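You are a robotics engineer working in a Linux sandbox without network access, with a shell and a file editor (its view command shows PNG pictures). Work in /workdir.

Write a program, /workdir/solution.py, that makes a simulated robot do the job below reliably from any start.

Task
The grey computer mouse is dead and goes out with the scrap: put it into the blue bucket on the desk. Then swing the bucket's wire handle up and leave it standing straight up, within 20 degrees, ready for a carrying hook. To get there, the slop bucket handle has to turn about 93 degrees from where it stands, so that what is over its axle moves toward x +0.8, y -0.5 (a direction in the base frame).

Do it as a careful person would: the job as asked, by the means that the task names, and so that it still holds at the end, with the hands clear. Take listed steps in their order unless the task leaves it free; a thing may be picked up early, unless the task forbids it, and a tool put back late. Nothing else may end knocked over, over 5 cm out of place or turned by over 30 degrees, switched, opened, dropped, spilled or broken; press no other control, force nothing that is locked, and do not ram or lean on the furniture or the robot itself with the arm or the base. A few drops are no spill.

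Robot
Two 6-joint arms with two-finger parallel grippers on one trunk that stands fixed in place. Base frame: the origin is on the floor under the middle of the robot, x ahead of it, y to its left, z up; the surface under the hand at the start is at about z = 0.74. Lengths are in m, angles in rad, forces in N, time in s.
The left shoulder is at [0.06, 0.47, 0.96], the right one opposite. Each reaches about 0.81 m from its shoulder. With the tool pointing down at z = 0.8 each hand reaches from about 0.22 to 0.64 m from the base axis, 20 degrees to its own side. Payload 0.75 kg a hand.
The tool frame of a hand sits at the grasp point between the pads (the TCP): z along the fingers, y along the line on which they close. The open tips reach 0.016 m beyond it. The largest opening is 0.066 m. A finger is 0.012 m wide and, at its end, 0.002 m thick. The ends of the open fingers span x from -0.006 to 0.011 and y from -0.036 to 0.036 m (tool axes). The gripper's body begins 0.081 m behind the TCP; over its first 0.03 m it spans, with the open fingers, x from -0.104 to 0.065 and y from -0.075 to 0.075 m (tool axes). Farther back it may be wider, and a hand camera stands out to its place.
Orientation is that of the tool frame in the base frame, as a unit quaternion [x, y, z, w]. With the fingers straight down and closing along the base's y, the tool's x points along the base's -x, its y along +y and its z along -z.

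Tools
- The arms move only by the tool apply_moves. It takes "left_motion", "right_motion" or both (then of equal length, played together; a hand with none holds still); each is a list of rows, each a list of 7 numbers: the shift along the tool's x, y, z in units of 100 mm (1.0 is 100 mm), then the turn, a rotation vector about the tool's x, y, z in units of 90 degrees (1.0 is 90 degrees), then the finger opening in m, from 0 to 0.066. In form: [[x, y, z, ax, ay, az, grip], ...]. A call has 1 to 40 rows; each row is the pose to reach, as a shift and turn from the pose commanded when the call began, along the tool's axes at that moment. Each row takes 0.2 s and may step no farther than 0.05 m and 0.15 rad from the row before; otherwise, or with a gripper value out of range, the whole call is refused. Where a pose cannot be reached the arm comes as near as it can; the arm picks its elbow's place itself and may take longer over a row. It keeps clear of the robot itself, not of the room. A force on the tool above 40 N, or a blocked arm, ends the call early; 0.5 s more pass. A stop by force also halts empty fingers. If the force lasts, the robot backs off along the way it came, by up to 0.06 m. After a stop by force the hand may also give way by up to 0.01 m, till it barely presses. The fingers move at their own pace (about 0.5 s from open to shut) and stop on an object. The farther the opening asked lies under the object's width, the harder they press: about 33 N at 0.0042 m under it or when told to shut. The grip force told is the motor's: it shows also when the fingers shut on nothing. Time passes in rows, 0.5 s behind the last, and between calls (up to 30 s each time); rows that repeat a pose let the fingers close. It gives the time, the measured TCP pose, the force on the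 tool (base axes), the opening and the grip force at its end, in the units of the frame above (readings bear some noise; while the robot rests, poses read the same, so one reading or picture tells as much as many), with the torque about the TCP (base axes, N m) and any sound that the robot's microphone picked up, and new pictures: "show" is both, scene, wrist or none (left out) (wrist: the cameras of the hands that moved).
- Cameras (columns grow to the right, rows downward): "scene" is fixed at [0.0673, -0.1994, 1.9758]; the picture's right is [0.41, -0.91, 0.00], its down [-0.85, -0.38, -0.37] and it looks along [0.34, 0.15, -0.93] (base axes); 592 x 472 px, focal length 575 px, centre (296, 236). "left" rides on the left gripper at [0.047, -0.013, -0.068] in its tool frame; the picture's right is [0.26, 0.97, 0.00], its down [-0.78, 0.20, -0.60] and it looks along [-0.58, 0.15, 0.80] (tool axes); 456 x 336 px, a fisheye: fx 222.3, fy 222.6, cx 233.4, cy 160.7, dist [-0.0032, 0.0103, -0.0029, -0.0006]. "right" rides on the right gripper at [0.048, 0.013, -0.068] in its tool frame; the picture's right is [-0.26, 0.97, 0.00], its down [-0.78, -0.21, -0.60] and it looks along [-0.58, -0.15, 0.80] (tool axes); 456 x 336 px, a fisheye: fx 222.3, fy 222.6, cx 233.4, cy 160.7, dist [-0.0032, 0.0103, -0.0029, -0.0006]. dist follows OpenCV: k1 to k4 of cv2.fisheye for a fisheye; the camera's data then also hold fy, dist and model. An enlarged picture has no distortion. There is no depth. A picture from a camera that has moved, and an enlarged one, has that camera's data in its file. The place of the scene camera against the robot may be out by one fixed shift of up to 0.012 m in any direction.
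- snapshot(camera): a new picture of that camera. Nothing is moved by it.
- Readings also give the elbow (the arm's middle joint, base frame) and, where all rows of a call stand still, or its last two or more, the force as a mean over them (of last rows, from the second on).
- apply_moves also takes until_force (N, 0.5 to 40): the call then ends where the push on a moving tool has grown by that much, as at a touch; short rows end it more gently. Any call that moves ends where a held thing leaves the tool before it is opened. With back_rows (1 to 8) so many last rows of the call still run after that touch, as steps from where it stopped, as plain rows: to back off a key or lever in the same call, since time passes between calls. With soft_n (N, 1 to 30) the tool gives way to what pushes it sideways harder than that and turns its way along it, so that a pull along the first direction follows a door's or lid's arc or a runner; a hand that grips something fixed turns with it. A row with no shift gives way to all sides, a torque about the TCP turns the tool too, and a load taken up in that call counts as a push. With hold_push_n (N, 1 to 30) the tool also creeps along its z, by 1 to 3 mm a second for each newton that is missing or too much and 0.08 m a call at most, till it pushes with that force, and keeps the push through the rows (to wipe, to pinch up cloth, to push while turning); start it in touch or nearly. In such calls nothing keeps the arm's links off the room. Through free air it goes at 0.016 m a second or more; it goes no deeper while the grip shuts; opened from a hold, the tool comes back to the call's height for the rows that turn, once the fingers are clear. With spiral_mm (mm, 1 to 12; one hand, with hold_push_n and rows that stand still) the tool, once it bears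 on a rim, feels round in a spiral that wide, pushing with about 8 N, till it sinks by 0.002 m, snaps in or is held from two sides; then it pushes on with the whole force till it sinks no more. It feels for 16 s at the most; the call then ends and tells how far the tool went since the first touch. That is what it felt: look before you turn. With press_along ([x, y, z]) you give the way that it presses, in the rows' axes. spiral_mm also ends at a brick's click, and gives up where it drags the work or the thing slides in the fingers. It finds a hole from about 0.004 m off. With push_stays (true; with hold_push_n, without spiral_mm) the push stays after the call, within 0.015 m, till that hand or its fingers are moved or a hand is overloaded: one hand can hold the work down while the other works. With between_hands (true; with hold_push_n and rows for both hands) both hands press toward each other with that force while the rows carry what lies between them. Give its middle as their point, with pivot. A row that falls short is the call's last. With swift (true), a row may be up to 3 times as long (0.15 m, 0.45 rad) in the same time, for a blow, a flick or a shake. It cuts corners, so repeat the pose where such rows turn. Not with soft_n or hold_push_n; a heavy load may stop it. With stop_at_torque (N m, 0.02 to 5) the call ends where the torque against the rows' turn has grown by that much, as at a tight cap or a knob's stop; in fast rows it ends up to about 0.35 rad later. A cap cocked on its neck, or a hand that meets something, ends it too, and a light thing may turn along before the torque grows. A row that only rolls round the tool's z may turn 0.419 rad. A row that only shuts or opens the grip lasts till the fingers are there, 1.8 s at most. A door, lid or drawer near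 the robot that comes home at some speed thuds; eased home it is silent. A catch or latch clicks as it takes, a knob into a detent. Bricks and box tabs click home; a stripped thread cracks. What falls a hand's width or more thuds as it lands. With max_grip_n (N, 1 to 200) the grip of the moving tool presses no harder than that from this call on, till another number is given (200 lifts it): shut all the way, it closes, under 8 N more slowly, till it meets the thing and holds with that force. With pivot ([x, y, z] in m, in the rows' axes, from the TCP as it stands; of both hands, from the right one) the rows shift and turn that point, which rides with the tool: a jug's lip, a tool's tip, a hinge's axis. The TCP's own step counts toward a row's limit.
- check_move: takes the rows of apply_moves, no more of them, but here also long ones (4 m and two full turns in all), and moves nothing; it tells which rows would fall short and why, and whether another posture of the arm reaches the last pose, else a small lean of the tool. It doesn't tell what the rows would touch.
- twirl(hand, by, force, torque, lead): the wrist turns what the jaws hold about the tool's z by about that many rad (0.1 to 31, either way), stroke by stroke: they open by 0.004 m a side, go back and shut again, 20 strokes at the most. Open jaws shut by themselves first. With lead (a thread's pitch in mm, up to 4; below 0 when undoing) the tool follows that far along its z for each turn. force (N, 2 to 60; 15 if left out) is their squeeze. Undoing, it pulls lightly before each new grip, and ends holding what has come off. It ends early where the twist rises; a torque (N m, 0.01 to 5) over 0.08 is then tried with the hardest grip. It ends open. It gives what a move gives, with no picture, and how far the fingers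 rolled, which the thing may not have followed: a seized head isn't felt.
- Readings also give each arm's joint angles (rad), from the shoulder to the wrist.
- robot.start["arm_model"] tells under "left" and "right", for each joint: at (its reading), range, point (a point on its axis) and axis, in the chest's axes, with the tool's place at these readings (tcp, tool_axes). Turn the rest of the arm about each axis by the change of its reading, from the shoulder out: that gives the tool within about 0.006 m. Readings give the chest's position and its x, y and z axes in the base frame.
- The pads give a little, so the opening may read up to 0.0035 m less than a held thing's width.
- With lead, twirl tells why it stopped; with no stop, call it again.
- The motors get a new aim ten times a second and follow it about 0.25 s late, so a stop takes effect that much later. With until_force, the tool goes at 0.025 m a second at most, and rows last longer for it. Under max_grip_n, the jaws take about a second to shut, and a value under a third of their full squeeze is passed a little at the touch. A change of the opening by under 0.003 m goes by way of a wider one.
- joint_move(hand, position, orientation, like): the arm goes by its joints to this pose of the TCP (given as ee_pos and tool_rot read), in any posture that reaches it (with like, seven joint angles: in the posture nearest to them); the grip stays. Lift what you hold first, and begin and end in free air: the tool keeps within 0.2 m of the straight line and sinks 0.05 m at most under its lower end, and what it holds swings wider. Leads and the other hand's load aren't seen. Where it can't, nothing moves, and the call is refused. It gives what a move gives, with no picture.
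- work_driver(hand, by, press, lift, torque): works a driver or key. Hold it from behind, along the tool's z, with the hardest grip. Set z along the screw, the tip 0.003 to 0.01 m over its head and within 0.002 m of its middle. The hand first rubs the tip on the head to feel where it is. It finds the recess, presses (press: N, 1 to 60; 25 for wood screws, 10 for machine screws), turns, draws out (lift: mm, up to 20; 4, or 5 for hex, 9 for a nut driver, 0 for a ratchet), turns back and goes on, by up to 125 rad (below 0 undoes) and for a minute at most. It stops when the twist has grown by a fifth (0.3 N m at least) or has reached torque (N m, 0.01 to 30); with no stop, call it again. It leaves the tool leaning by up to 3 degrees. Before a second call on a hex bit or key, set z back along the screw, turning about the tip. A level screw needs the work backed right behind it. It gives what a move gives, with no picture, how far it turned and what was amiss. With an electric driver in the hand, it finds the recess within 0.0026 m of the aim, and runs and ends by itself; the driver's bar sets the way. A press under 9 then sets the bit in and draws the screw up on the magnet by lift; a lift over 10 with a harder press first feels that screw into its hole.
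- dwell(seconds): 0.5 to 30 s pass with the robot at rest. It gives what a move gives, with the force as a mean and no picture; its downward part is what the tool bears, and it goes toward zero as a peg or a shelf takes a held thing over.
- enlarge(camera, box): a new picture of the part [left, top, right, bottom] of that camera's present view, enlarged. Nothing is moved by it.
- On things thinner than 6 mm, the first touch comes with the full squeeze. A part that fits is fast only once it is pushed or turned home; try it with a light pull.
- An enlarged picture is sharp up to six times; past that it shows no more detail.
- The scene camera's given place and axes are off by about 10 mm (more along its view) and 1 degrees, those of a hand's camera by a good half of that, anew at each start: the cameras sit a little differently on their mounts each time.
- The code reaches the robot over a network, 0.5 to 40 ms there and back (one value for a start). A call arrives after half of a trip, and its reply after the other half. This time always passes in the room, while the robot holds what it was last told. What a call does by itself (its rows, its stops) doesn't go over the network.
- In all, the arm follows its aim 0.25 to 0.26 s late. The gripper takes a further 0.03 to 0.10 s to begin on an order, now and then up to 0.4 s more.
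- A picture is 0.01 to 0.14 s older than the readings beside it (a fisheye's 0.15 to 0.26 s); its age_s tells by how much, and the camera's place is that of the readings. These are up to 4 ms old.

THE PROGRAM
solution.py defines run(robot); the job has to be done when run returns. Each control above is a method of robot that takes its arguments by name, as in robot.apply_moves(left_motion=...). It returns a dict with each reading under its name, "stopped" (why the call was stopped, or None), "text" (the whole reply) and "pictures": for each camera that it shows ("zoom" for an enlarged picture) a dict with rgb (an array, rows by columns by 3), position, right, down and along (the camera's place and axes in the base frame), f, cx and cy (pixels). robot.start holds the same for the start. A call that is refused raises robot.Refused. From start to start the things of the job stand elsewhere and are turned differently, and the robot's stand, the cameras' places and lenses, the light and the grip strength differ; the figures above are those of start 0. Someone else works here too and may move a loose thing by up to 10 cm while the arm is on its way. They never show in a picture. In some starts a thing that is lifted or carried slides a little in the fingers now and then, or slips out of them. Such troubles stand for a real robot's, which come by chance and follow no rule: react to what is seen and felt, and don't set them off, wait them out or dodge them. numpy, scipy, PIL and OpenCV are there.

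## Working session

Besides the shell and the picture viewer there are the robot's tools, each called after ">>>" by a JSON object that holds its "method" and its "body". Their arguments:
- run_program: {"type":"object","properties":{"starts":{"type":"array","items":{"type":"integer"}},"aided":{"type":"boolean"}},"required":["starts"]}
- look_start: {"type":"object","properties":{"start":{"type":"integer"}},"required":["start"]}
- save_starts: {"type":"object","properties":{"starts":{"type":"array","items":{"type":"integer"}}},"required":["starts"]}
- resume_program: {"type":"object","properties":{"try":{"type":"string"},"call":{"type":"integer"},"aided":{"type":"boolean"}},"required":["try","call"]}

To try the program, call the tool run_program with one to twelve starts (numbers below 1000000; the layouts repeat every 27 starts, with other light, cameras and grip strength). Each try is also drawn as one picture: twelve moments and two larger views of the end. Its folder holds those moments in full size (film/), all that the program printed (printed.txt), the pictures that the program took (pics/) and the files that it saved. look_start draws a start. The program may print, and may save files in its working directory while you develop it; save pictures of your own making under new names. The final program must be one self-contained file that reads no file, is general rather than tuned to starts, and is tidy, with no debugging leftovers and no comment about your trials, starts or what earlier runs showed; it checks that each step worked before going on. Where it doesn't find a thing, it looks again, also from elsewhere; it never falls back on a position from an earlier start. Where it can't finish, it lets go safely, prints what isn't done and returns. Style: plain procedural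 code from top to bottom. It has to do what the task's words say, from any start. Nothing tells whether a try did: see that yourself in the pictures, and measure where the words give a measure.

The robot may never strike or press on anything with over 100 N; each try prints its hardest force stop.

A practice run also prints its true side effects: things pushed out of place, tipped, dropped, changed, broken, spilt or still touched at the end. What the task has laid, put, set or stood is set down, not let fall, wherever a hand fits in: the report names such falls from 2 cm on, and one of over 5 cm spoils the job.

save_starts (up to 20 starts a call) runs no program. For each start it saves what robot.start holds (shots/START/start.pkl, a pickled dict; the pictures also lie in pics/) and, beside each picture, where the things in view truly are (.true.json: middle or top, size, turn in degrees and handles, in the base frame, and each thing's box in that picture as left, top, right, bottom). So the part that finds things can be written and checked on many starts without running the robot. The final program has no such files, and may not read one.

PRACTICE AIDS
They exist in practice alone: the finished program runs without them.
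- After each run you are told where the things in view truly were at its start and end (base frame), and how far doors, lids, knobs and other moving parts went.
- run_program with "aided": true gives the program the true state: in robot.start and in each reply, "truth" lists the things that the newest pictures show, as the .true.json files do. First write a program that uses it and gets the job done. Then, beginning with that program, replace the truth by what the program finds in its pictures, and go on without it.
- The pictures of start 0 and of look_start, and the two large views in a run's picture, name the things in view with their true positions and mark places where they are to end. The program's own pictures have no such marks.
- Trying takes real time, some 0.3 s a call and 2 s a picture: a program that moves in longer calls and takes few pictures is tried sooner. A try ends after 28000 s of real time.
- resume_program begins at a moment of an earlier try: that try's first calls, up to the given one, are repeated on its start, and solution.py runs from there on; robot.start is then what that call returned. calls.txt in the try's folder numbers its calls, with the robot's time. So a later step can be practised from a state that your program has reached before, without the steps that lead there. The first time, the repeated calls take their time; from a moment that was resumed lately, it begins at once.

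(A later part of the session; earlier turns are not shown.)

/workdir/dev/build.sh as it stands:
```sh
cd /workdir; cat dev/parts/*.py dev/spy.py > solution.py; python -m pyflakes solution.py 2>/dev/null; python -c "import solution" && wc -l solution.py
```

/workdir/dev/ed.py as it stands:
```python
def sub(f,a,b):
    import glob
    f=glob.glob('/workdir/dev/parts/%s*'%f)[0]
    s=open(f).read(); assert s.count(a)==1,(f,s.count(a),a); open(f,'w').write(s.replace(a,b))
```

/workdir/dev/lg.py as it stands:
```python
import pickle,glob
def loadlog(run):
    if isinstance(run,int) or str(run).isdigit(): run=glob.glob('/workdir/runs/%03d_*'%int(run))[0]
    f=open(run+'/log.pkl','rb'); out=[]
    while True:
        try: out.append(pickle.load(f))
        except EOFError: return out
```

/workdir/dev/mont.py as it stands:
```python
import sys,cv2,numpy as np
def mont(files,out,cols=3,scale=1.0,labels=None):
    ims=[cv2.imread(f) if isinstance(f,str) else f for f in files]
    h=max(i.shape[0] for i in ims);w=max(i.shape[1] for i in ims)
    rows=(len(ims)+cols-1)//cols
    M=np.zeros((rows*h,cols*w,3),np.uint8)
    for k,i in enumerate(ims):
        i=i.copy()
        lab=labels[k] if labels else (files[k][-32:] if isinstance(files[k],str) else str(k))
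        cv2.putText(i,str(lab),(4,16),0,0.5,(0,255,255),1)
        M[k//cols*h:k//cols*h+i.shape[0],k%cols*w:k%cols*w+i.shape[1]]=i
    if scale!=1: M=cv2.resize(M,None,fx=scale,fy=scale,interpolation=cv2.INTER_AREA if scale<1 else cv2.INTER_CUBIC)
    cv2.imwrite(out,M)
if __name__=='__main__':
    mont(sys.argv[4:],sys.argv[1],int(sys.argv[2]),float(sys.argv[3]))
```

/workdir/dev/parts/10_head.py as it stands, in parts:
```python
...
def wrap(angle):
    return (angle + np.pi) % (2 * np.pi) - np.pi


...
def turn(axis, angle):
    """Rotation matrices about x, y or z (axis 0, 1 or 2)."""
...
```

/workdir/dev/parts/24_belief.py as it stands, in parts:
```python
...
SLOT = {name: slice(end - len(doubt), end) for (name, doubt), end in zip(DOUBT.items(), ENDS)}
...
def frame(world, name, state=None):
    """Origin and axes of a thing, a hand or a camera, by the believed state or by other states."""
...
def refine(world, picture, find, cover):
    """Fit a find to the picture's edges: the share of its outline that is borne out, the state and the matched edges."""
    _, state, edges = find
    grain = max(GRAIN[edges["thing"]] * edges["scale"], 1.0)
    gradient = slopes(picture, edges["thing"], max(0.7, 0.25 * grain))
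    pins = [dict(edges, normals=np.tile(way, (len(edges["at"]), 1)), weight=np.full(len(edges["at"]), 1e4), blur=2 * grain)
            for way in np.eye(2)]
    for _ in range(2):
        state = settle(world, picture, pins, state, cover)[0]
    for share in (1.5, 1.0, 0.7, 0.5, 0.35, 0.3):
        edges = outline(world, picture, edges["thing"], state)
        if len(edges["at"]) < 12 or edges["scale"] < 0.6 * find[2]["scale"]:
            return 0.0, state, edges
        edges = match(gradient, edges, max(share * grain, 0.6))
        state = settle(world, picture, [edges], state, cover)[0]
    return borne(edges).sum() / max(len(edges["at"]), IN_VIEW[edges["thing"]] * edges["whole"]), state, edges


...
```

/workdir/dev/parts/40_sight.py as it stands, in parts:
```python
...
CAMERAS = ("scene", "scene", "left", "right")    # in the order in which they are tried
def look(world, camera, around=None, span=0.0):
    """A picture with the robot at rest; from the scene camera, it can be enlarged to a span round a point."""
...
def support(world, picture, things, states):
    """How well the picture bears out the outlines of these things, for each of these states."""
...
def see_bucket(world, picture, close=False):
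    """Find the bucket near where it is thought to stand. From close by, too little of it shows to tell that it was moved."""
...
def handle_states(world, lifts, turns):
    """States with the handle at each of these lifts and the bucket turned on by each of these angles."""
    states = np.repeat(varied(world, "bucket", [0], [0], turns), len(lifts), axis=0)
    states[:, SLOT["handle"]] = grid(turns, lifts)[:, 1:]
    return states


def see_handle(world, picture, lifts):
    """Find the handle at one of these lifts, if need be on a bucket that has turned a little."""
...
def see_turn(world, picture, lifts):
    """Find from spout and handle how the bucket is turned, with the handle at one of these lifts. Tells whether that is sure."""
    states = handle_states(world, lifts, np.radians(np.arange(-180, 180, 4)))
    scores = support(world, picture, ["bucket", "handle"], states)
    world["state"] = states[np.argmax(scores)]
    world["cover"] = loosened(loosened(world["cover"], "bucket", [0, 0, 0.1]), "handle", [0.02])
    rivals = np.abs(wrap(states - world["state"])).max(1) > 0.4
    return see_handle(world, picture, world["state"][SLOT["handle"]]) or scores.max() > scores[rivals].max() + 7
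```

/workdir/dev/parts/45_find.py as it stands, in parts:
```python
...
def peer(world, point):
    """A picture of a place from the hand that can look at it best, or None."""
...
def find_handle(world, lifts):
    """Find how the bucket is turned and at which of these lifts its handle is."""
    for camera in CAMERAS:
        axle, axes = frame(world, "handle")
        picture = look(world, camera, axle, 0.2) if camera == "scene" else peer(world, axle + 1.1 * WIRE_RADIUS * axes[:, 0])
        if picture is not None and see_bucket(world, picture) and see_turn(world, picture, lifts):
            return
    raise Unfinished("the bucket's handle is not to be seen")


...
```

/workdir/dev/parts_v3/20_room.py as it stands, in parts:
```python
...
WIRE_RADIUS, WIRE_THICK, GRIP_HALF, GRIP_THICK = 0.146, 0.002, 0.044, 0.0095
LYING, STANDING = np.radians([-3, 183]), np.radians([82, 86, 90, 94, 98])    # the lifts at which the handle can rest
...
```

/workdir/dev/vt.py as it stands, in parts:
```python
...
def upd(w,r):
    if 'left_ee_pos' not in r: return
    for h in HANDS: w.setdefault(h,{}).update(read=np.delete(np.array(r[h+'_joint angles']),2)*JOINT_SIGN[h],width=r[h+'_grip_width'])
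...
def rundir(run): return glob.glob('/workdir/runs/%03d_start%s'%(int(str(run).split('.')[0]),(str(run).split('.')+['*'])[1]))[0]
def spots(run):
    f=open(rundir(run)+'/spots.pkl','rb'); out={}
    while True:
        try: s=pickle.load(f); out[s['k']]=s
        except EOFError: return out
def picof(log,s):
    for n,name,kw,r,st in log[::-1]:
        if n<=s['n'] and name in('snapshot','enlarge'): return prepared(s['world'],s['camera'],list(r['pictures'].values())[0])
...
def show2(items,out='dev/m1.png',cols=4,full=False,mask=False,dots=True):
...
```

```bash
cd /workdir && cat dev/spy.py dev/vt.py dev/t8.py dev/sm.sh; ls; ls runs 2>/dev/null | tail
```

```text
import pickle as _pk, sys as _sys, time as _time, copy as _copy
class Spy:
    def __init__(s,robot):
        s.r=robot; s.start=robot.start; s.Refused=robot.Refused; s.n=0; s.f=open('log.pkl','wb'); s.t=open('trace.txt','w'); s.s=open('spots.pkl','wb')
        _pk.dump((0,'start',{},robot.start,''),s.f); s.truth={t['name']:t for t in robot.start.get('truth',[])}; s.k=0
    def say(s,*a):
        with np.printoptions(precision=3,suppress=True,linewidth=200): print(*a,file=s.t,flush=True)
    def __getattr__(s,name):
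        fn=getattr(s.r,name)
        def call(**kw):
            st=[];f=_sys._getframe(1)
            while f and f.f_code.co_name!='run':
                if f.f_code.co_name not in ('send','drive','w_','scrap_mouse','raise_handle'): st.append(f.f_code.co_name)
                f=f.f_back
            st='>'.join(st[::-1]); s.n+=1
            try: r=fn(**kw)
            except s.Refused as e:
                s.say(s.n,st,'!! REFUSED',e); raise
            for t in r.get('truth',[]) or []: s.truth[t['name']]=t
            _pk.dump((s.n,name,kw,r,st),s.f); s.f.flush()
            h=kw.get('hand') or ('left' if 'left_motion' in kw else 'right' if 'right_motion' in kw else None)
            extra=[l for l in r['text'].split('\n') if not l.startswith(('time_s','left_','right_','chest','left joints allow','right joints allow','stops so far'))]
            if h: s.say('#%d'%s.n,r['time_s'],st,name if name!='apply_moves' else '',h[0],len(kw.get(h+'_motion',[])),np.array(r[h+'_ee_pos']),'F',np.array(r[h+'_contact_force']).round().astype(int),'w',r[h+'_grip_width'],('!! '+' | '.join(extra)) if extra else '')
            elif name=='dwell' and any('sound' in l.lower() or 'heard' in l.lower() for l in extra): s.say('#%d'%s.n,st,'!!',extra)
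            return r
        return call
def _tv(th):
    o={}
    if 'slop bucket' in th: b=th['slop bucket']; o['bucket']=np.r_[b['centre'][:2],np.radians(b['yaw']-90)]
    if 'grey headphones' in th: o['desk']=np.array(th['grey headphones']['centre'][:2])-[0.52,-0.685]
    if 'slop bucket handle' in th: o['handle']=np.radians([90-th['slop bucket handle']['now']])
    if 'grey mouse' in th: m=th['grey mouse']; o['mouse']=np.r_[m['centre'],np.radians(m['yaw']+90),np.radians(m['tilt'])]
    return o
def _est(world,thing):
    if thing=='mouse':
        o,a=frame(world,'mouse'); return np.r_[o+a@[0,-0.0045,0.019],np.arctan2(a[1,0],a[0,0]),np.arccos(min(1,a[2,2]))]
    return world['state'][SLOT[thing+' camera' if thing in HANDS else thing]]
def _wrap(name,after):
    fn=globals()[name]
    def w_(*a,**k):
        t=_time.process_time(); r=fn(*a,**k); after(r,_time.process_time()-t,*a,**k); return r
    globals()[name]=w_
def _fits(r,t,world,picture,thing,states,reach,cover,count):
    SPY.k+=1; SPY.q=[round(float(f[0]),2) for f in r[:4]]+(['n%d/%d'%(len(r[0][2]['at']),r[0][2]['whole'])] if r else [])
    _pk.dump(dict(k=SPY.k,n=SPY.n,world=_copy.deepcopy({k:v for k,v in world.items() if k!='robot'}),camera=picture['camera'],thing=thing,states=states if len(states)<100 else None,reach=reach,cover=cover,count=count,found=r[:4],truth=dict(SPY.truth)),SPY.s); SPY.s.flush()
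def _spot(r,t,world,picture,thing,*a,**k):
    e=_est(world,thing); tv=_tv(SPY.truth).get(thing)
    SPY.say('   s%d'%SPY.k,picture['camera'],thing,'ok' if r else '?? MISS',SPY.q,e,*(['err',wrap(e-tv)] if tv is not None else []),'%.1fs'%t)
_wrap('fits',_fits); _wrap('spot',_spot)
_wrap('plan_pick',lambda r,t,w:SPY.say('   plan_pick',r[0],'tilt %d side %.1f room %.3f'%(np.degrees(r[1]),r[2],pinch_room(w,*r[:3])),r[3] and r[3][0][:2],'from',_est(w,'mouse')[[0,1,3]]))
_wrap('plan_shove',lambda r,t,w:SPY.say('   plan_shove',r))
_wrap('plan_lift',lambda r,t,w,*a:SPY.say('   plan_lift %.3f'%r[0],r[1],np.degrees(r[2]).round().astype(int),'%.1fs'%t))
_wrap('plan_entry',lambda r,t,w,*a:SPY.say('   plan_entry','%.3f'%r[0],'pitch %.0f'%np.degrees(np.arcsin(chain(tool_pose(a[0],r[1][-1]),load_of(w,a[0]))[1][2,0])),'%.1fs'%t))
_wrap('route',lambda r,t,w,h,g,m:(r is None or t>1) and SPY.say('   route',h,m,'?? NONE' if r is None else len(r),'%.1fs'%t))
_wrap('travel',lambda r,t,w,h,g:r or SPY.say('   ?? travel failed',h,g))
_wrap('glide',lambda r,t,w,h,*a,**k:r or SPY.say('   ?? glide failed',h))
_wrap('plan_lookout',lambda r,t,w,p:SPY.say('   plan_lookout %.3f'%r[0],r[1],p))
def _drive(r,t,w,h,path,*a):
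    e=joints(w,h)-path[-1]; SPY.say('      dq',(e*1000).round().astype(int),'lead',(w[h]['lead']*1000).round().astype(int),'mm',((frame(w,h)[0]-tool_pose(h,path[-1])[0])*1000).round().astype(int),'lev %.2f'%lever(h,path[-1]))
_wrap('drive',_drive)
_run=run
def run(robot):
    global SPY,dbg
    SPY=Spy(robot); dbg=SPY.say
    _run(SPY)
import sys,time,pickle; sys.path.insert(0,'/workdir/dev')
from ortho import load
from mont import mont
from lg import loadlog
from scipy.optimize import least_squares
for f in ('10_head','20_room','22_looks','24_belief','26_clear','28_plan'): exec(open(f'/workdir/dev/parts/{f}.py').read())
np.set_printoptions(precision=4,suppress=True,linewidth=220)
def upd(w,r):
    if 'left_ee_pos' not in r: return
    for h in HANDS: w.setdefault(h,{}).update(read=np.delete(np.array(r[h+'_joint angles']),2)*JOINT_SIGN[h],width=r[h+'_grip_width'])
def mk(d,th=None):
    w=dict(state=np.zeros(ENDS[-1]),cover=np.diag(np.concatenate(list(DOUBT.values()))**2),holder=None); upd(w,d)
    w['scene camera']=camera_pose(d['pictures']['scene'])
    for h in HANDS: w[h+' camera']=chain(inverse(tool_pose(h,w[h]['read'])),camera_pose(d['pictures'][h]))
    if th: settruth(w,th)
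    return w
def truthvals(th):
    b=th['slop bucket']; m=th['grey mouse']; a=np.radians(m['yaw']+90)
    return {'desk':np.array(th['grey headphones']['centre'][:2])-[0.52,-0.685],'bucket':np.r_[b['centre'][:2],np.radians(b['yaw']-90)],'handle':[np.radians(90-th['slop bucket handle']['now'])],
     'mouse':np.r_[np.r_[m['centre'][:2],m['foot_top_z'][0]]+turn(2,a)@(PINCH+[0,0.0045,0]),a,0,0]}
def settruth(w,th):
    for k,v in truthvals(th).items(): w['state'][SLOT[k]]=v
def draw(pic,edgesl,size=440,pad=25,box=None,mask=False):
    at=np.vstack([e['at'] for e in edgesl]); c=(at.max(0)+at.min(0))/2; h=(at.max(0)-at.min(0)).max()/2+pad
    if box: c,h=np.array(box[:2]),box[2]
    s=size/2/h; src=np.ascontiguousarray(pic['rgb'][...,::-1]); src=(255*(src/255)**0.7).astype(np.uint8)
    if mask: src[~pic['clear'],2]=120
    im=cv2.warpAffine(src,np.array([[s,0,size/2-s*c[0]],[0,s,size/2-s*c[1]]]),(size,size),flags=cv2.INTER_CUBIC)
    for e in edgesl:
        ok=e['weight']*np.exp(-0.25*(e['off']/e['blur'])**2) if 'off' in e else np.ones(len(e['at']))
        for p,o in zip((e['at']-c)*s+size/2,ok): cv2.circle(im,(int(round(p[0])),int(round(p[1]))),1,(0,255,0) if o>0.4 else (0,0,255),-1)
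    return im
import glob
for f in ('30_motion','40_sight','50_job'): exec(open(f'/workdir/dev/parts/{f}.py').read())
def rundir(run): return glob.glob('/workdir/runs/%03d_start%s'%(int(str(run).split('.')[0]),(str(run).split('.')+['*'])[1]))[0]
def spots(run):
    f=open(rundir(run)+'/spots.pkl','rb'); out={}
    while True:
        try: s=pickle.load(f); out[s['k']]=s
        except EOFError: return out
def picof(log,s):
    for n,name,kw,r,st in log[::-1]:
        if n<=s['n'] and name in('snapshot','enlarge'): return prepared(s['world'],s['camera'],list(r['pictures'].values())[0])
def show(run,ks,out='dev/m1.png',cols=4,full=False,mask=False):
    S=spots(run); L=loadlog(rundir(run)); ims=[];lab=[]
    for k in ks:
        s=S[k]; pic=picof(L,s); h,w=pic['rgb'].shape[:2]; e=[f[2] for f in s['found'][:1] if len(f[2]['at'])]
        ims.append(draw(pic,e or [dict(at=np.zeros((1,2)))],box=(w/2,h/2,w/2) if full or not e else None,mask=mask)); lab.append('s%d %s %s'%(k,s['thing'],['%.2f'%f[0] for f in s['found'][:1]]))
    mont(ims,out,cols,1,lab)
def show2(items,out='dev/m1.png',cols=4,full=False,mask=False,dots=True):
    ims=[];lab=[]
    for run,ks in items:
        S=spots(run); L=loadlog(rundir(run))
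        for k in ks:
            s=S[k]; pic=picof(L,s); h,w=pic['rgb'].shape[:2]; e=[f[2] for f in s['found'][:1] if len(f[2]['at'])]
            ims.append(draw(pic,e or [dict(at=np.zeros((1,2)))],box=(w/2,h/2,w/2) if full or not e else None,mask=mask)); lab.append('%s s%d %s %s'%(run,k,s['thing'],['%.2f'%f[0] for f in s['found'][:1]]))
    mont(ims,out,cols,1,lab)
exec(open('dev/vt.py').read())
for d in sorted(sum((glob.glob('runs/%03d_*'%int(a)) for a in sys.argv[1:]),[])):
    run='%d.%s'%(int(d[5:8]),d.split('start')[1]); L=loadlog(d); S=spots(run)
    for s in [s for s in S.values() if s['thing']=='handle'][:1]:
        w=s['world']; pic=picof(L,s)
        w['state'][SLOT['bucket']][2]=np.radians(s['truth']['slop bucket']['yaw']-90)
        turns=np.radians(np.arange(-180,180,4)); out=[]
        sts=handle_states(w,[LYING[0]],turns)
        for th in('bucket','handle'):
            g=slopes(pic,th,1.0); sc=[]
            for st in sts:
                e=outline(w,pic,th,st); sc.append(np.sum(borne(match(g,e,.0015*e['scale']))-.3) if len(e['at']) else 0)
            out.append(np.array(sc))
        out.append(out[0]+out[1]); near=np.abs(turns)<.4
        print(run,*['| best %4d margin %5.1f'%(np.degrees(turns[np.argmax(o)]),o[near].max()-o[~near].max()) for o in out],'q %.2f'%s['found'][0][0])
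#!/bin/bash
# summary of runs: bash dev/sm.sh 016
cd /workdir/runs; for d in $1*; do echo "== $d $(tail -1 $d/calls.txt | cut -d' ' -f1-3) | $(tail -2 $d/printed.txt | tr '\n' ' ' | cut -c1-200)"; grep -E '!!|\?\?|plan_pick|plan_lift|plan_look|plan_shove' $d/trace.txt | sed -E 's/; the commanded pose.*//; s/\(the readings.*//; s/ +/ /g' | cut -c1-${W:-170}; done
dev
pics
runs
shots
solution.py
start0
022_start19
022_start22
022_start23
022_start9
023_start16
023_start24
023_start41
023_start52
023_start8
023_start9
```

```bash
cd /workdir && grep -vE '^ +dq' runs/023_start9/trace.txt | cut -c1-190 | sed -n '1,14p;58,120p'; cat > /tmp/a.py <<'E'
exec(open('dev/vt.py').read())
show2([('23.9',[4,7,39,42,44,45,47,48])],full=True)
E
python3 /tmp/a.py
```

```text
   s1 scene desk ok [0.64, 0.64, 0.44, 0.26, 'n243/339'] [-0.006  0.108] err [-0.006  0.008] 0.2s
   s2 scene bucket ok [0.43, 0.43, 0.12, 0.03, 'n119/119'] [ 0.43   0.134 -0.   ] err [-0.003  0.009  1.885] 0.2s
#5 4.9 survey>park>travel>follow  l 9 [0.216 0.557 1.142] F [ 8  0 10] w 0.0658 
#6 7.3 survey>park>travel>follow  r 9 [ 0.236 -0.47   1.047] F [ 8 -1  8] w 0.0659 
   s3 scene bucket ok [0.58, 0.54, 0.54, 0.54, 'n119/119'] [0.433 0.136 0.   ] err [-0.     0.011  1.885] 0.2s
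   s4 scene handle ?? MISS [0.0, 0.0, 'n11/124'] [-0.052] err [0.] 0.1s
   s5 scene handle ?? MISS [0.2, 0.19, 0.19, 0.16, 'n24/124'] [-0.052] err [0.] 0.1s
   s6 scene bucket ok [0.69, 0.69, 0.68, 0.68, 'n119/119'] [ 0.434  0.137 -1.928] err [ 0.001  0.012 -0.043] 0.2s
   s7 scene handle ?? MISS [0.35, 0.0, 'n45/124'] [-0.052] err [0.] 0.1s
   s8 scene handle ?? MISS [0.34, 0.22, 0.22, 0.2, 'n44/124'] [-0.052] err [0.] 0.1s
   s11 scene mouse ok [0.61, 0.61, 0.61, 0.28, 'n231/231'] [ 0.507 -0.315  0.761 -0.479  0.013] err [-0.003  0.015 -0.001  0.009  0.013] 0.4s
   plan_pick right tilt -33 side -0.6 room 0.034 [ 0.391 -0.123] from [ 0.507 -0.315 -0.479]
#17 25.2 move_mouse>pick>travel>follow  r 30 [ 0.496 -0.306  0.835] F [0 0 4] w 0.0659 
   s12 scene bucket ok [0.57, 0.57, 0.57, 0.57, 'n119/119'] [ 0.434  0.139 -1.957] err [ 0.001  0.014 -0.072] 0.2s
#76 108.0 move_mouse>lay_in_bucket>over_bucket>travel>follow  l 13 [0.402 0.087 1.106] F [ 13 -15   5] w 0.0414 
   s32 left mouse ok [0.5, 0.5, 0.5, 0.49, 'n112/179'] [0.441 0.08  1.084 3.109 0.641] err [-0.004 -0.003  0.004 -0.26  -0.004] 0.2s
   s33 left bucket ?? MISS [0.27, 0.27, 0.2, 0.04, 'n40/117'] [ 0.435  0.135 -1.977] err [ 0.002  0.01  -0.092] 0.1s
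   s34 scene bucket ok [0.65, 0.64, 0.64, 0.12, 'n86/119'] [ 0.435  0.135 -1.978] err [ 0.002  0.01  -0.093] 0.2s
   plan_entry 0.020 pitch 30 0.4s
#81 114.8 move_mouse>lay_in_bucket  l 16 [0.421 0.146 0.866] F [ 0 -1  5] w 0.0414 
#82 117.1 move_mouse>lay_in_bucket  l 9 [0.426 0.138 0.818] F [ 3 -2  7] w 0.0414 
#83 118.7 move_mouse>lay_in_bucket>release>fingers  l 4 [0.426 0.138 0.815] F [-4  6  4] w 0.0664 
#84 121.4 move_mouse>lay_in_bucket>climb  l 11 [0.416 0.142 0.924] F [ 12 -12  -3] w 0.0664 
   s35 left mouse ok [0.64, 0.64, 0.64, 0.59, 'n216/216'] [ 0.46   0.138  0.766 -2.911  0.004] err [-0.008 -0.009  0.003 -0.031  0.004] 0.3s
#87 125.6 move_mouse>lay_in_bucket>climb  l 11 [0.384 0.087 1.106] F [ 2 -1 -7] w 0.0664 
   s36 scene bucket ok [0.68, 0.68, 0.68, 0.16, 'n84/119'] [ 0.435  0.135 -1.979] err [ 0.002  0.01  -0.094] 0.2s
#90 129.0 survey>park>travel>follow  l 8 [0.423 0.224 1.133] F [ 13 -12   8] w 0.0664 
   s37 scene bucket ok [0.56, 0.56, 0.56, 0.56, 'n80/119'] [ 0.435  0.135 -1.979] err [ 0.002  0.01  -0.094] 0.2s
#93 134.5 survey>park>travel>follow  l 18 [0.211 0.553 1.138] F [7 2 7] w 0.0664 
   s38 scene bucket ok [0.74, 0.73, 0.73, 0.73, 'n119/119'] [ 0.435  0.135 -1.978] err [ 0.002  0.01  -0.093] 0.2s
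   s39 scene handle ?? MISS [0.23, 0.23, 'n37/124'] [-0.052] err [0.] 0.1s
   s40 scene handle ?? MISS [0.18, 0.0, 0.0, 0.0, 'n30/124'] [-0.052] err [0.] 0.1s
   s41 scene bucket ok [0.74, 0.73, 0.73, 0.73, 'n119/119'] [ 0.435  0.135 -1.929] err [ 0.002  0.01  -0.044] 0.2s
   s42 scene handle ?? MISS [0.24, 0.0, 'n38/124'] [-0.052] err [0.] 0.1s
   s43 scene handle ?? MISS [0.24, 0.23, 0.0, 0.0, 'n25/124'] [-0.052] err [0.] 0.1s
   plan_lookout 0.074 right [ 0.379 -0.015  0.977]
#98 142.4 survey>find_handle>peer>travel>follow  r 19 [ 0.175 -0.276  1.094] F [-5  6  6] w 0.0659 
   s44 right bucket ok [0.43, 0.42, 0.42, 0.42, 'n173/185'] [ 0.433  0.135 -2.156] err [-0.     0.01  -0.271] 0.2s
   s45 right handle ?? MISS [] [3.194] err [-3.037] 0.0s
   s46 right handle ?? MISS [] [3.194] err [-3.037] 0.0s
   plan_lookout 0.069 left [0.521 0.269 0.977]
#101 148.4 survey>find_handle>peer>park>travel>follow  r 19 [ 0.237 -0.477  1.044] F [ -6   2 -10] w 0.0659 
#102 154.3 survey>find_handle>peer>travel>follow  l 27 [0.508 0.544 1.138] F [-20  -8 -12] w 0.0664 
   s47 left bucket ok [0.54, 0.54, 0.54, 0.54, 'n143/183'] [ 0.434  0.132 -2.185] err [ 0.001  0.007 -0.3  ] 0.2s
   s48 left handle ?? MISS [] [-0.052] err [0.] 0.0s
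   s49 left handle ?? MISS [] [-0.052] err [0.] 0.0s
#105 161.9 give_up>park>travel>follow  l 27 [0.216 0.545 1.142] F [7 4 9] w 0.0664 
```

View /workdir/dev/m1.png

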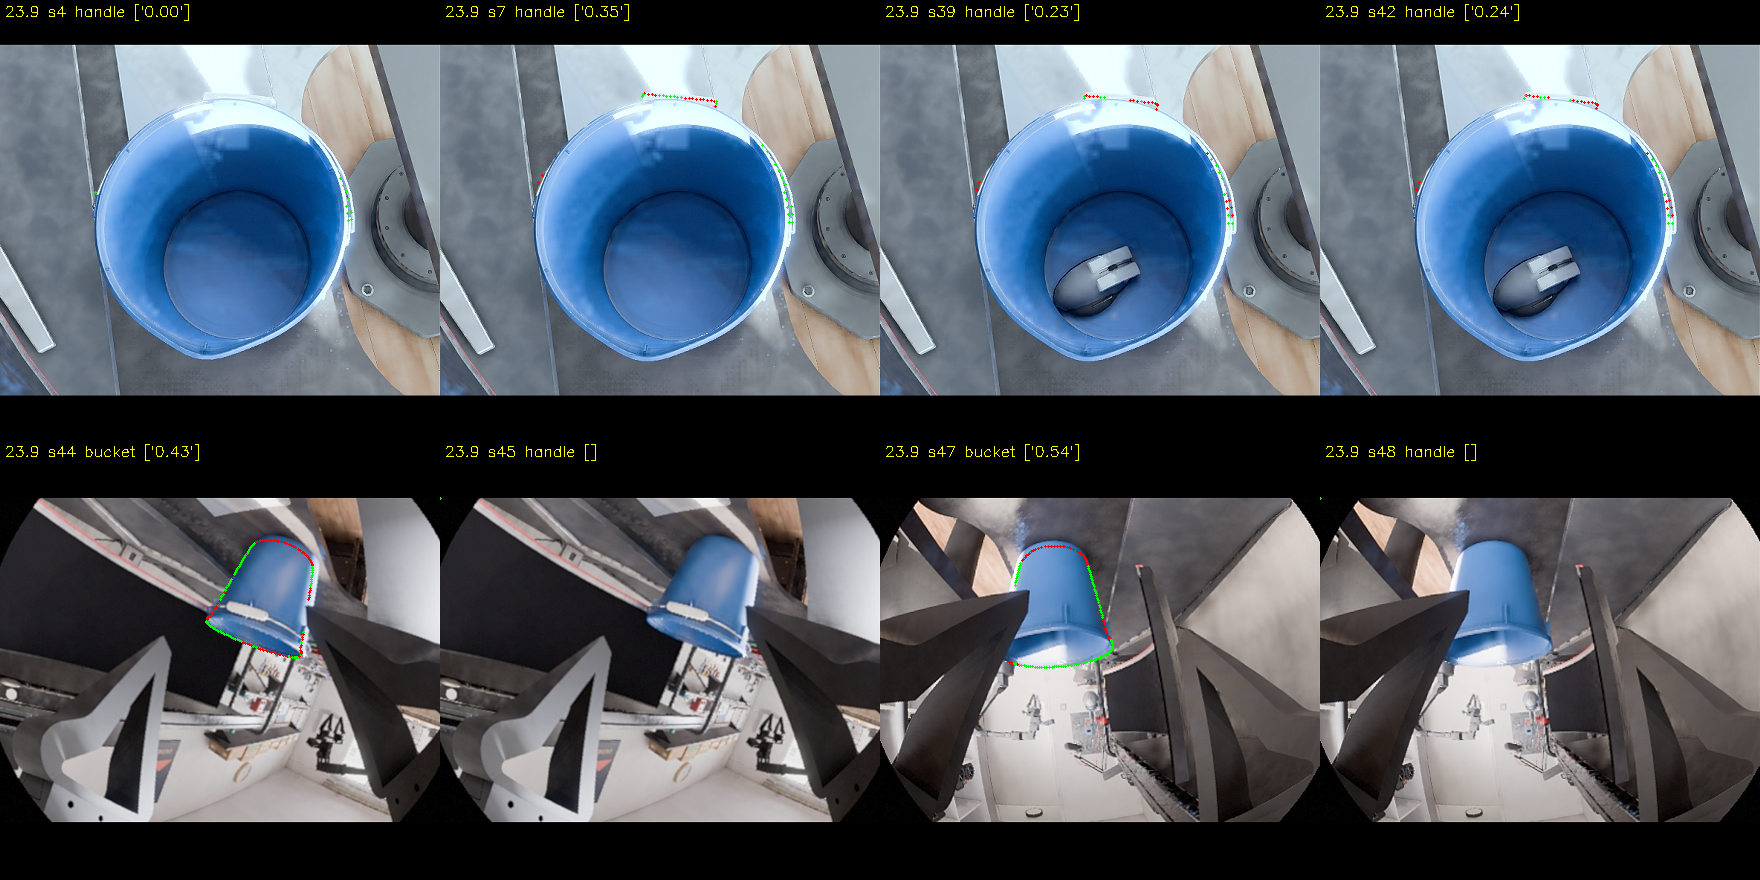

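```bash
cd /workdir && cat > dev/t8.py <<'E'
exec(open('dev/vt.py').read())
for d in sorted(sum((glob.glob('runs/%03d_*'%int(a)) if '.' not in a else [rundir(a)] for a in sys.argv[1:]),[])):
    run='%d.%s'%(int(d.split('runs/')[1][:3]),d.split('start')[1]); L=loadlog(d); S=spots(run); done=set()
    calls={n:st for n,name,kw,r,st in L}
    for s in [s for s in S.values() if s['thing']=='handle' and 'find_handle' in calls[s['n']] and s['camera']=='scene']:
        if s['n'] in done: continue
        done.add(s['n'])
        w=s['world']; pic=picof(L,s)
        w['state'][SLOT['bucket']][2]=np.radians(s['truth']['slop bucket']['yaw']-90)
        turns=np.radians(np.arange(-180,180,4)); lifts=np.r_[LYING,STANDING]
        sc=support(w,pic,['bucket','handle'],handle_states(w,lifts,turns)).reshape(len(turns),-1); near=np.abs(turns)<.4
        print(run,s['k'],'true lift %d'%(90-s['truth']['slop bucket handle']['now']),'near: own %5.1f other %5.1f up %5.1f | far: own %5.1f other %5.1f up %5.1f'%(sc[near,0].max(),sc[near,1].max(),sc[near,2:].max(),sc[~near,0].max(),sc[~near,1].max(),sc[~near,2:].max()),'turn',int(np.degrees(turns[np.argmax(sc.max(1))])),'q %.2f'%s['found'][0][0],flush=True)
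E
export OMP_NUM_THREADS=1 OPENBLAS_NUM_THREADS=1; (python3 dev/t8.py 23 21.9 > /tmp/o1 &  python3 dev/t8.py 22 > /tmp/o2; wait); cat /tmp/o1 /tmp/o2
```

```text
21.9 4 true lift -3 near: own  59.0 other  34.6 up  26.7 | far: own  35.8 other  47.2 up  22.0 turn 0 q 0.26
21.9 7 true lift -3 near: own  63.2 other  38.2 up  30.5 | far: own  38.0 other  48.8 up  27.4 turn 0 q 0.27
23.16 4 true lift -3 near: own  85.3 other  46.0 up  40.9 | far: own  54.5 other  70.8 up  37.9 turn 0 q 0.70
23.16 35 true lift -3 near: own  88.7 other  45.6 up  44.7 | far: own  57.8 other  73.6 up  38.2 turn 0 q 0.71
23.16 55 true lift 89 near: own  52.8 other  41.9 up 108.0 | far: own  44.6 other  46.6 up  95.8 turn 0 q 0.72
23.24 4 true lift -3 near: own  79.4 other  41.1 up  26.8 | far: own  47.6 other  62.4 up  25.1 turn 0 q 0.72
23.24 14 true lift -3 near: own  95.6 other  50.5 up  37.6 | far: own  60.6 other  75.9 up  35.1 turn 0 q 0.71
23.24 42 true lift -3 near: own  95.4 other  50.5 up  37.6 | far: own  59.3 other  76.4 up  35.5 turn 0 q 0.68
23.24 61 true lift 87 near: own  39.6 other  49.9 up  69.4 | far: own  41.3 other  42.9 up  50.4 turn 0 q 0.65
23.41 4 true lift -3 near: own 101.6 other  56.4 up  45.1 | far: own  71.3 other  87.0 up  34.9 turn 0 q 0.69
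23.41 28 true lift -3 near: own 104.3 other  53.7 up  46.1 | far: own  69.4 other  87.4 up  34.3 turn 0 q 0.69
23.41 47 true lift -3 near: own 103.3 other  52.4 up  45.8 | far: own  69.4 other  86.9 up  33.7 turn 0 q 0.68
23.41 65 true lift 88 near: own  50.2 other  51.9 up  82.2 | far: own  42.8 other  49.4 up  67.9 turn 0 q 0.64
23.52 4 true lift -3 near: own 126.2 other  64.1 up  55.4 | far: own  76.1 other 114.4 up  51.4 turn 0 q 0.73
23.52 24 true lift -3 near: own 116.3 other  54.6 up  51.4 | far: own  65.2 other 103.3 up  43.7 turn 0 q 0.72
23.52 45 true lift -3 near: own 114.5 other  51.9 up  49.2 | far: own  64.1 other 102.0 up  42.5 turn 0 q 0.71
23.52 63 true lift 87 near: own  41.2 other  67.6 up  95.2 | far: own  63.1 other  57.4 up  88.2 turn 0 q 0.73
23.8 4 true lift -3 near: own  92.6 other  56.8 up  63.0 | far: own  80.5 other  80.5 up  71.5 turn -4 q 0.66
23.8 33 true lift -3 near: own  87.3 other  51.2 up  58.1 | far: own  75.6 other  76.8 up  68.0 turn 0 q 0.63
23.8 52 true lift 88 near: own  75.3 other  63.2 up 115.6 | far: own  77.3 other  72.9 up 102.3 turn 0 q 0.74
23.9 4 true lift -3 near: own  58.9 other  42.8 up  33.4 | far: own  47.9 other  52.1 up  32.5 turn 0 q 0.00
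23.9 7 true lift -3 near: own  60.8 other  43.9 up  34.6 | far: own  48.6 other  54.3 up  33.9 turn 0 q 0.35
23.9 39 true lift -3 near: own  59.4 other  47.2 up  34.5 | far: own  52.4 other  55.3 up  33.6 turn -4 q 0.23
23.9 42 true lift -3 near: own  59.9 other  47.9 up  33.3 | far: own  53.3 other  55.4 up  32.1 turn -4 q 0.24
22.13 4 true lift -3 near: own  69.9 other  40.5 up  30.4 | far: own  48.3 other  56.7 up  30.3 turn 0 q 0.66
22.13 14 true lift -3 near: own  73.0 other  40.2 up  29.5 | far: own  47.7 other  57.1 up  32.4 turn 0 q 0.65
22.13 40 true lift -3 near: own  70.3 other  41.7 up  34.2 | far: own  48.2 other  54.8 up  29.7 turn 0 q 0.61
22.13 57 true lift 87 near: own  46.3 other  41.3 up  60.8 | far: own  44.1 other  44.3 up  47.2 turn 0 q 0.66
22.16 4 true lift -3 near: own  84.8 other  46.0 up  40.7 | far: own  54.8 other  70.7 up  38.0 turn 0 q 0.70
22.16 29 true lift -3 near: own  87.7 other  45.4 up  43.3 | far: own  57.5 other  73.3 up  34.9 turn 0 q 0.71
22.17 4 true lift -3 near: own 100.5 other  47.6 up  34.3 | far: own  61.3 other  92.4 up  36.2 turn 0 q 0.73
22.17 14 true lift -3 near: own 106.7 other  50.2 up  33.7 | far: own  60.7 other  96.1 up  36.7 turn 0 q 0.72
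22.17 23 true lift -3 near: own 105.1 other  48.5 up  32.5 | far: own  56.9 other  94.1 up  34.2 turn 0 q 0.72
22.17 48 true lift -3 near: own  96.4 other  45.7 up  30.3 | far: own  53.0 other  88.0 up  32.0 turn 0 q 0.69
22.17 76 true lift -3 near: own  94.9 other  45.3 up  28.5 | far: own  52.1 other  84.8 up  31.0 turn 0 q 0.69
22.17 94 true lift 87 near: own  31.1 other  53.7 up  76.0 | far: own  50.2 other  39.2 up  67.6 turn 0 q 0.75
22.18 4 true lift -3 near: own  98.9 other  57.0 up  38.4 | far: own  67.7 other  80.3 up  49.8 turn 0 q 0.76
22.18 34 true lift -3 near: own 100.0 other  57.3 up  44.2 | far: own  67.3 other  81.3 up  50.8 turn 0 q 0.75
22.18 52 true lift 88 near: own  58.7 other  58.8 up  81.8 | far: own  52.3 other  50.5 up  62.7 turn 0 q 0.70
22.19 4 true lift -3 near: own  95.7 other  69.7 up  52.3 | far: own  67.3 other  76.3 up  51.5 turn 0 q 0.59
22.19 27 true lift -3 near: own  97.5 other  66.1 up  51.2 | far: own  69.0 other  77.5 up  50.7 turn 0 q 0.59
22.19 47 true lift -3 near: own  97.7 other  65.8 up  48.6 | far: own  69.2 other  77.9 up  49.7 turn 0 q 0.59
22.19 66 true lift 89 near: own  59.0 other  69.6 up 112.5 | far: own  55.1 other  58.5 up  93.5 turn 0 q 0.70
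22.22 4 true lift -3 near: own  89.6 other  49.6 up  51.9 | far: own  55.2 other  68.2 up  34.6 turn 0 q 0.55
22.22 32 true lift -3 near: own  85.3 other  48.1 up  49.4 | far: own  56.7 other  64.9 up  35.4 turn 0 q 0.52
22.22 51 true lift 89 near: own  57.7 other  48.6 up 105.2 | far: own  51.1 other  49.5 up  87.9 turn 0 q 0.72
22.23 4 true lift -3 near: own  91.7 other  39.1 up  29.6 | far: own  53.7 other  74.9 up  25.0 turn 0 q 0.76
22.23 36 true lift -3 near: own  90.7 other  41.4 up  30.8 | far: own  53.2 other  73.5 up  27.1 turn 0 q 0.75
22.23 55 true lift 89 near: own  45.6 other  41.2 up  88.7 | far: own  37.9 other  35.9 up  73.4 turn 0 q 0.68
22.9 4 true lift -3 near: own  58.8 other  42.4 up  32.7 | far: own  47.4 other  51.8 up  31.9 turn 0 q 0.20
22.9 7 true lift -3 near: own  62.0 other  43.3 up  34.3 | far: own  48.2 other  54.2 up  32.8 turn 0 q 0.37
22.9 57 true lift -3 near: own  62.3 other  52.2 up  38.4 | far: own  55.6 other  57.4 up  33.9 turn -4 q 0.33
22.9 60 true lift -3 near: own  62.4 other  51.9 up  37.9 | far: own  56.1 other  57.6 up  33.0 turn -4 q 0.34
22.9 79 true lift 88 near: own  51.7 other  44.2 up  62.6 | far: own  49.6 other  49.6 up  51.6 turn 0 q 0.60
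```

```bash
cd /workdir && cat > /tmp/e.py <<'E'
exec(open('dev/ed.py').read())
sub('40','''    rivals = np.abs(wrap(states - world["state"])).max(1) > 0.4
    return see_handle(world, picture, world["state"][SLOT["handle"]]) or scores.max() > scores[rivals].max() + 7
''','''    rivals = frame(world, "handle", states)[1][..., 0] @ frame(world, "handle")[1][:, 0] < np.cos(0.4)
    return see_handle(world, picture, world["state"][SLOT["handle"]]) or scores.max() > scores[rivals].max() + 5
''')
sub('45','''    for camera in CAMERAS:
        axle, axes = frame(world, "handle")
        picture = look(world, camera, axle, 0.2) if camera == "scene" else peer(world, axle + 1.1 * WIRE_RADIUS * axes[:, 0])
        if picture is not None and see_bucket(world, picture) and see_turn(world, picture, lifts):
            return
''','''    for _ in range(2):
        picture = look(world, "scene", frame(world, "handle")[0], 0.2)
        if see_bucket(world, picture) and see_turn(world, picture, lifts):
            return
    axle, axes = frame(world, "handle")
    for side in turn(2, np.radians([0, 180, 90, -90])):
        picture = peer(world, axle + 1.1 * WIRE_RADIUS * side @ axes[:, 0])
        if picture is not None and see_bucket(world, picture, close=True) and see_handle(world, picture, lifts):
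            return
''')
E
python3 /tmp/e.py; cat > /tmp/a.py <<'E'
exec(open('dev/vt.py').read())
S=spots('23.9'); L=loadlog(rundir('23.9'))
for k in (44,47):
  for close in (True,False):
    import copy
    s=copy.deepcopy(S[k]); w=s['world']; pic=picof(L,s)
    print(w['state'][SLOT['bucket']], np.sqrt(np.diag(w['cover']))[SLOT['bucket']], np.radians(s['truth']['slop bucket']['yaw']-90))
    print(see_bucket(w,pic,close),w['state'][SLOT['bucket']]); print(see_handle(w,pic,LYING),w['state'][SLOT['bucket']],w['state'][SLOT['handle']])
E
python3 /tmp/a.py; grep -n "wrap(" dev/parts/*.py
```

```text
[ 0.4349  0.135  -1.9286] [0.0043 0.0046 0.1089] -1.8849555921538759
True [ 0.4324  0.1324 -1.939 ]
True [ 0.4323  0.1321 -1.902 ] [-0.0467]
[ 0.4349  0.135  -1.9286] [0.0043 0.0046 0.1089] -1.8849555921538759
True [ 0.4327  0.1352 -2.1557]
True [ 0.4348  0.1375 -2.0964] [-0.0844]
[ 0.4327  0.1352 -2.1557] [0.0038 0.004  0.1081] -1.8849555921538759
True [ 0.433   0.1362 -2.1751]
False [ 0.433   0.1362 -2.1751] [3.194]
[ 0.4327  0.1352 -2.1557] [0.0038 0.004  0.1081] -1.8849555921538759
True [ 0.434   0.1324 -2.185 ]
False [ 0.434   0.1324 -2.185 ] [3.194]
dev/parts/10_head.py:24:def wrap(angle):
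```

```bash
cd /workdir && cat > /tmp/e.py <<'E'
exec(open('dev/ed.py').read())
sub('10','''def wrap(angle):
    return (angle + np.pi) % (2 * np.pi) - np.pi


''','')
s=open('dev/spy.py').read()
s=s.replace("class Spy:","def wrap(a): return (a+np.pi)%(2*np.pi)-np.pi\nclass Spy:",1); open('dev/spy.py','w').write(s)
s=open('dev/vt.py').read()
s=s.replace("def upd(","def wrap(a): return (a+np.pi)%(2*np.pi)-np.pi\ndef upd(",1); open('dev/vt.py','w').write(s)
E
python3 /tmp/e.py; grep -vE '^ +dq' runs/023_start24/trace.txt | cut -c1-190 | sed -n '14,52p'
```

```text
   s10 right mouse ok [0.77, 0.77, 0.76, 0.36, 'n178/178'] [ 0.55  -0.199  0.761 -0.5    0.003] err [-0.005  0.003 -0.001 -0.011  0.003] 0.3s
#21 29.4 move_mouse>pick>glide  r 6 [ 0.581 -0.205  0.775] F [-13 -10   7] w 0.0658 
   s11 right mouse ok [0.76, 0.75, 0.75, 0.35, 'n155/161'] [ 0.552 -0.199  0.761 -0.497  0.004] err [-0.003  0.003 -0.001 -0.009  0.004] 0.3s
#24 32.3 move_mouse>pick>fingers  r 4 [ 0.582 -0.204  0.776] F [-9 -6  6] w 0.0415 
#25 34.0 move_mouse>pick>glide  r 6 [ 0.576 -0.201  0.802] F [ 17  14 -11] w 0.0415 
#26 37.1 move_mouse>set_down>travel>follow  r 40 [ 0.487 -0.165  0.829] F [-13 -12   3] w 0.0 !! stopped in row 13 (right hand): the held thing left the tool; the commanded pose is now the m
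   ?? travel failed right [0.762 0.561 1.94  1.56  0.55  0.965]
#27 38.8 move_mouse>put_back>holding>release>fingers  r 4 [ 0.488 -0.164  0.83 ] F [-10  -9   4] w 0.0661 
   s12 scene bucket ok [0.64, 0.63, 0.63, 0.63, 'n115/142'] [ 0.487  0.271 -1.925] err [ 0.004  0.003 -0.005] 0.2s
#30 45.2 survey>park>travel>follow  r 23 [ 0.238 -0.479  1.044] F [12  1  6] w 0.0661 
   s13 scene bucket ok [0.79, 0.79, 0.79, 0.79, 'n114/141'] [ 0.487  0.271 -1.925] err [ 0.004  0.003 -0.005] 0.2s
   s14 scene handle ok [0.71, 0.71, 'n97/124'] [-0.049] err [0.004] 0.1s
   s16 scene mouse ok [0.68, 0.67, 0.66, 0.32, 'n230/230'] [ 0.518 -0.162  0.761 -1.18   0.009] err [-0.003  0.004 -0.001 -0.011  0.009] 0.4s
   plan_pick right tilt -13 side -0.4 room -0.003 [ 0.405 -0.049] from [ 0.518 -0.162 -1.18 ]
   plan_shove ('right', array([ 0.877,  0.033,  0.346,  0.114, -0.693,  0.094]))
#37 57.0 move_mouse>shove>travel>follow  r 20 [ 0.55  -0.194  0.85 ] F [-15 -10   2] w 0.0661 
   s17 scene bucket ok [0.63, 0.63, 0.62, 0.62, 'n119/144'] [ 0.487  0.272 -1.925] err [ 0.004  0.004 -0.005] 0.2s
   s18 right mouse ok [0.65, 0.65, 0.64, 0.25, 'n108/184'] [ 0.517 -0.162  0.761 -1.18   0.007] err [-0.004  0.004 -0.001 -0.01   0.007] 0.3s
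#42 61.1 move_mouse>shove>fingers  r 4 [ 0.551 -0.193  0.85 ] F [-8 -5  4] w 0.0299 
#43 66.6 move_mouse>shove>glide  r 25 [ 0.503 -0.19   0.855] F [15 12 -5] w 0.0299 
#44 68.1 move_mouse>shove>fingers  r 4 [ 0.503 -0.19   0.855] F [14 10 -5] w 0.0661 
   s19 right mouse ok [0.61, 0.61, 0.61, 0.2, 'n105/183'] [ 0.488 -0.144  0.761 -1.786  0.006] err [-0.007  0.003 -0.001 -0.006  0.006] 0.3s
   plan_pick right tilt 1 side -0.4 room 0.034 [ 0.395 -0.056] from [ 0.488 -0.144 -1.786]
#47 75.9 move_mouse>pick>travel>follow  r 23 [ 0.49  -0.196  0.846] F [-17 -12   0] w 0.0661 
   s20 scene bucket ok [0.62, 0.61, 0.61, 0.61, 'n119/144'] [ 0.486  0.272 -1.926] err [ 0.003  0.004 -0.006] 0.2s
   s21 right mouse ok [0.68, 0.68, 0.68, 0.32, 'n206/206'] [ 0.489 -0.143  0.761 -1.787  0.003] err [-0.006  0.004 -0.001 -0.006  0.003] 0.4s
#52 80.4 move_mouse>pick>glide  r 7 [ 0.49  -0.19   0.803] F [4 2 6] w 0.0661 
   s22 right mouse ok [0.67, 0.67, 0.66, 0.33, 'n195/195'] [ 0.489 -0.143  0.761 -1.787  0.002] err [-0.006  0.004 -0.001 -0.007  0.002] 0.4s
#55 83.5 move_mouse>pick>glide  r 6 [ 0.49  -0.19   0.767] F [3 2 6] w 0.0661 
   s23 right mouse ok [0.68, 0.68, 0.67, 0.22, 'n164/164'] [ 0.489 -0.144  0.761 -1.788  0.004] err [-0.006  0.003 -0.001 -0.008  0.004] 0.3s
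#58 86.3 move_mouse>pick>fingers  r 4 [ 0.489 -0.19   0.766] F [6 4 7] w 0.0413 
#59 88.0 move_mouse>pick>glide  r 6 [ 0.488 -0.189  0.796] F [  1   1 -10] w 0.0413 
#60 93.6 move_mouse>set_down>travel>follow  r 25 [ 0.375 -0.032  0.798] F [ -6 -11   2] w 0.0413 
#61 95.5 move_mouse>set_down>glide  r 7 [ 0.374 -0.029  0.765] F [0 3 9] w 0.0413 
#62 97.0 move_mouse>set_down>release>fingers  r 4 [ 0.374 -0.029  0.761] F [0 1 5] w 0.0659 
#63 99.4 move_mouse>set_down>back_off><genexpr>>glide  r 9 [ 0.374 -0.028  0.844] F [ 0 -2 -8] w 0.0659 
   s24 right mouse ok [0.68, 0.68, 0.68, 0.68, 'n208/208'] [ 0.396 -0.05   0.761  2.316  0.008] err [-0.008  0.006 -0.001 -0.005  0.008] 0.3s
   plan_pick left tilt 9 side -1.0 room 0.034 None from [ 0.396 -0.05   2.316]
#66 106.5 move_mouse>park>travel>follow  r 24 [ 0.236 -0.481  1.043] F [7 2 6] w 0.0659 
```

```bash
cd /workdir && bash dev/build.sh && df -h . | tail -1 && du -sh runs
```

```text
1719 solution.py
/dev/vda        252G  4.7G   77G   6% /
3.0G	runs
```

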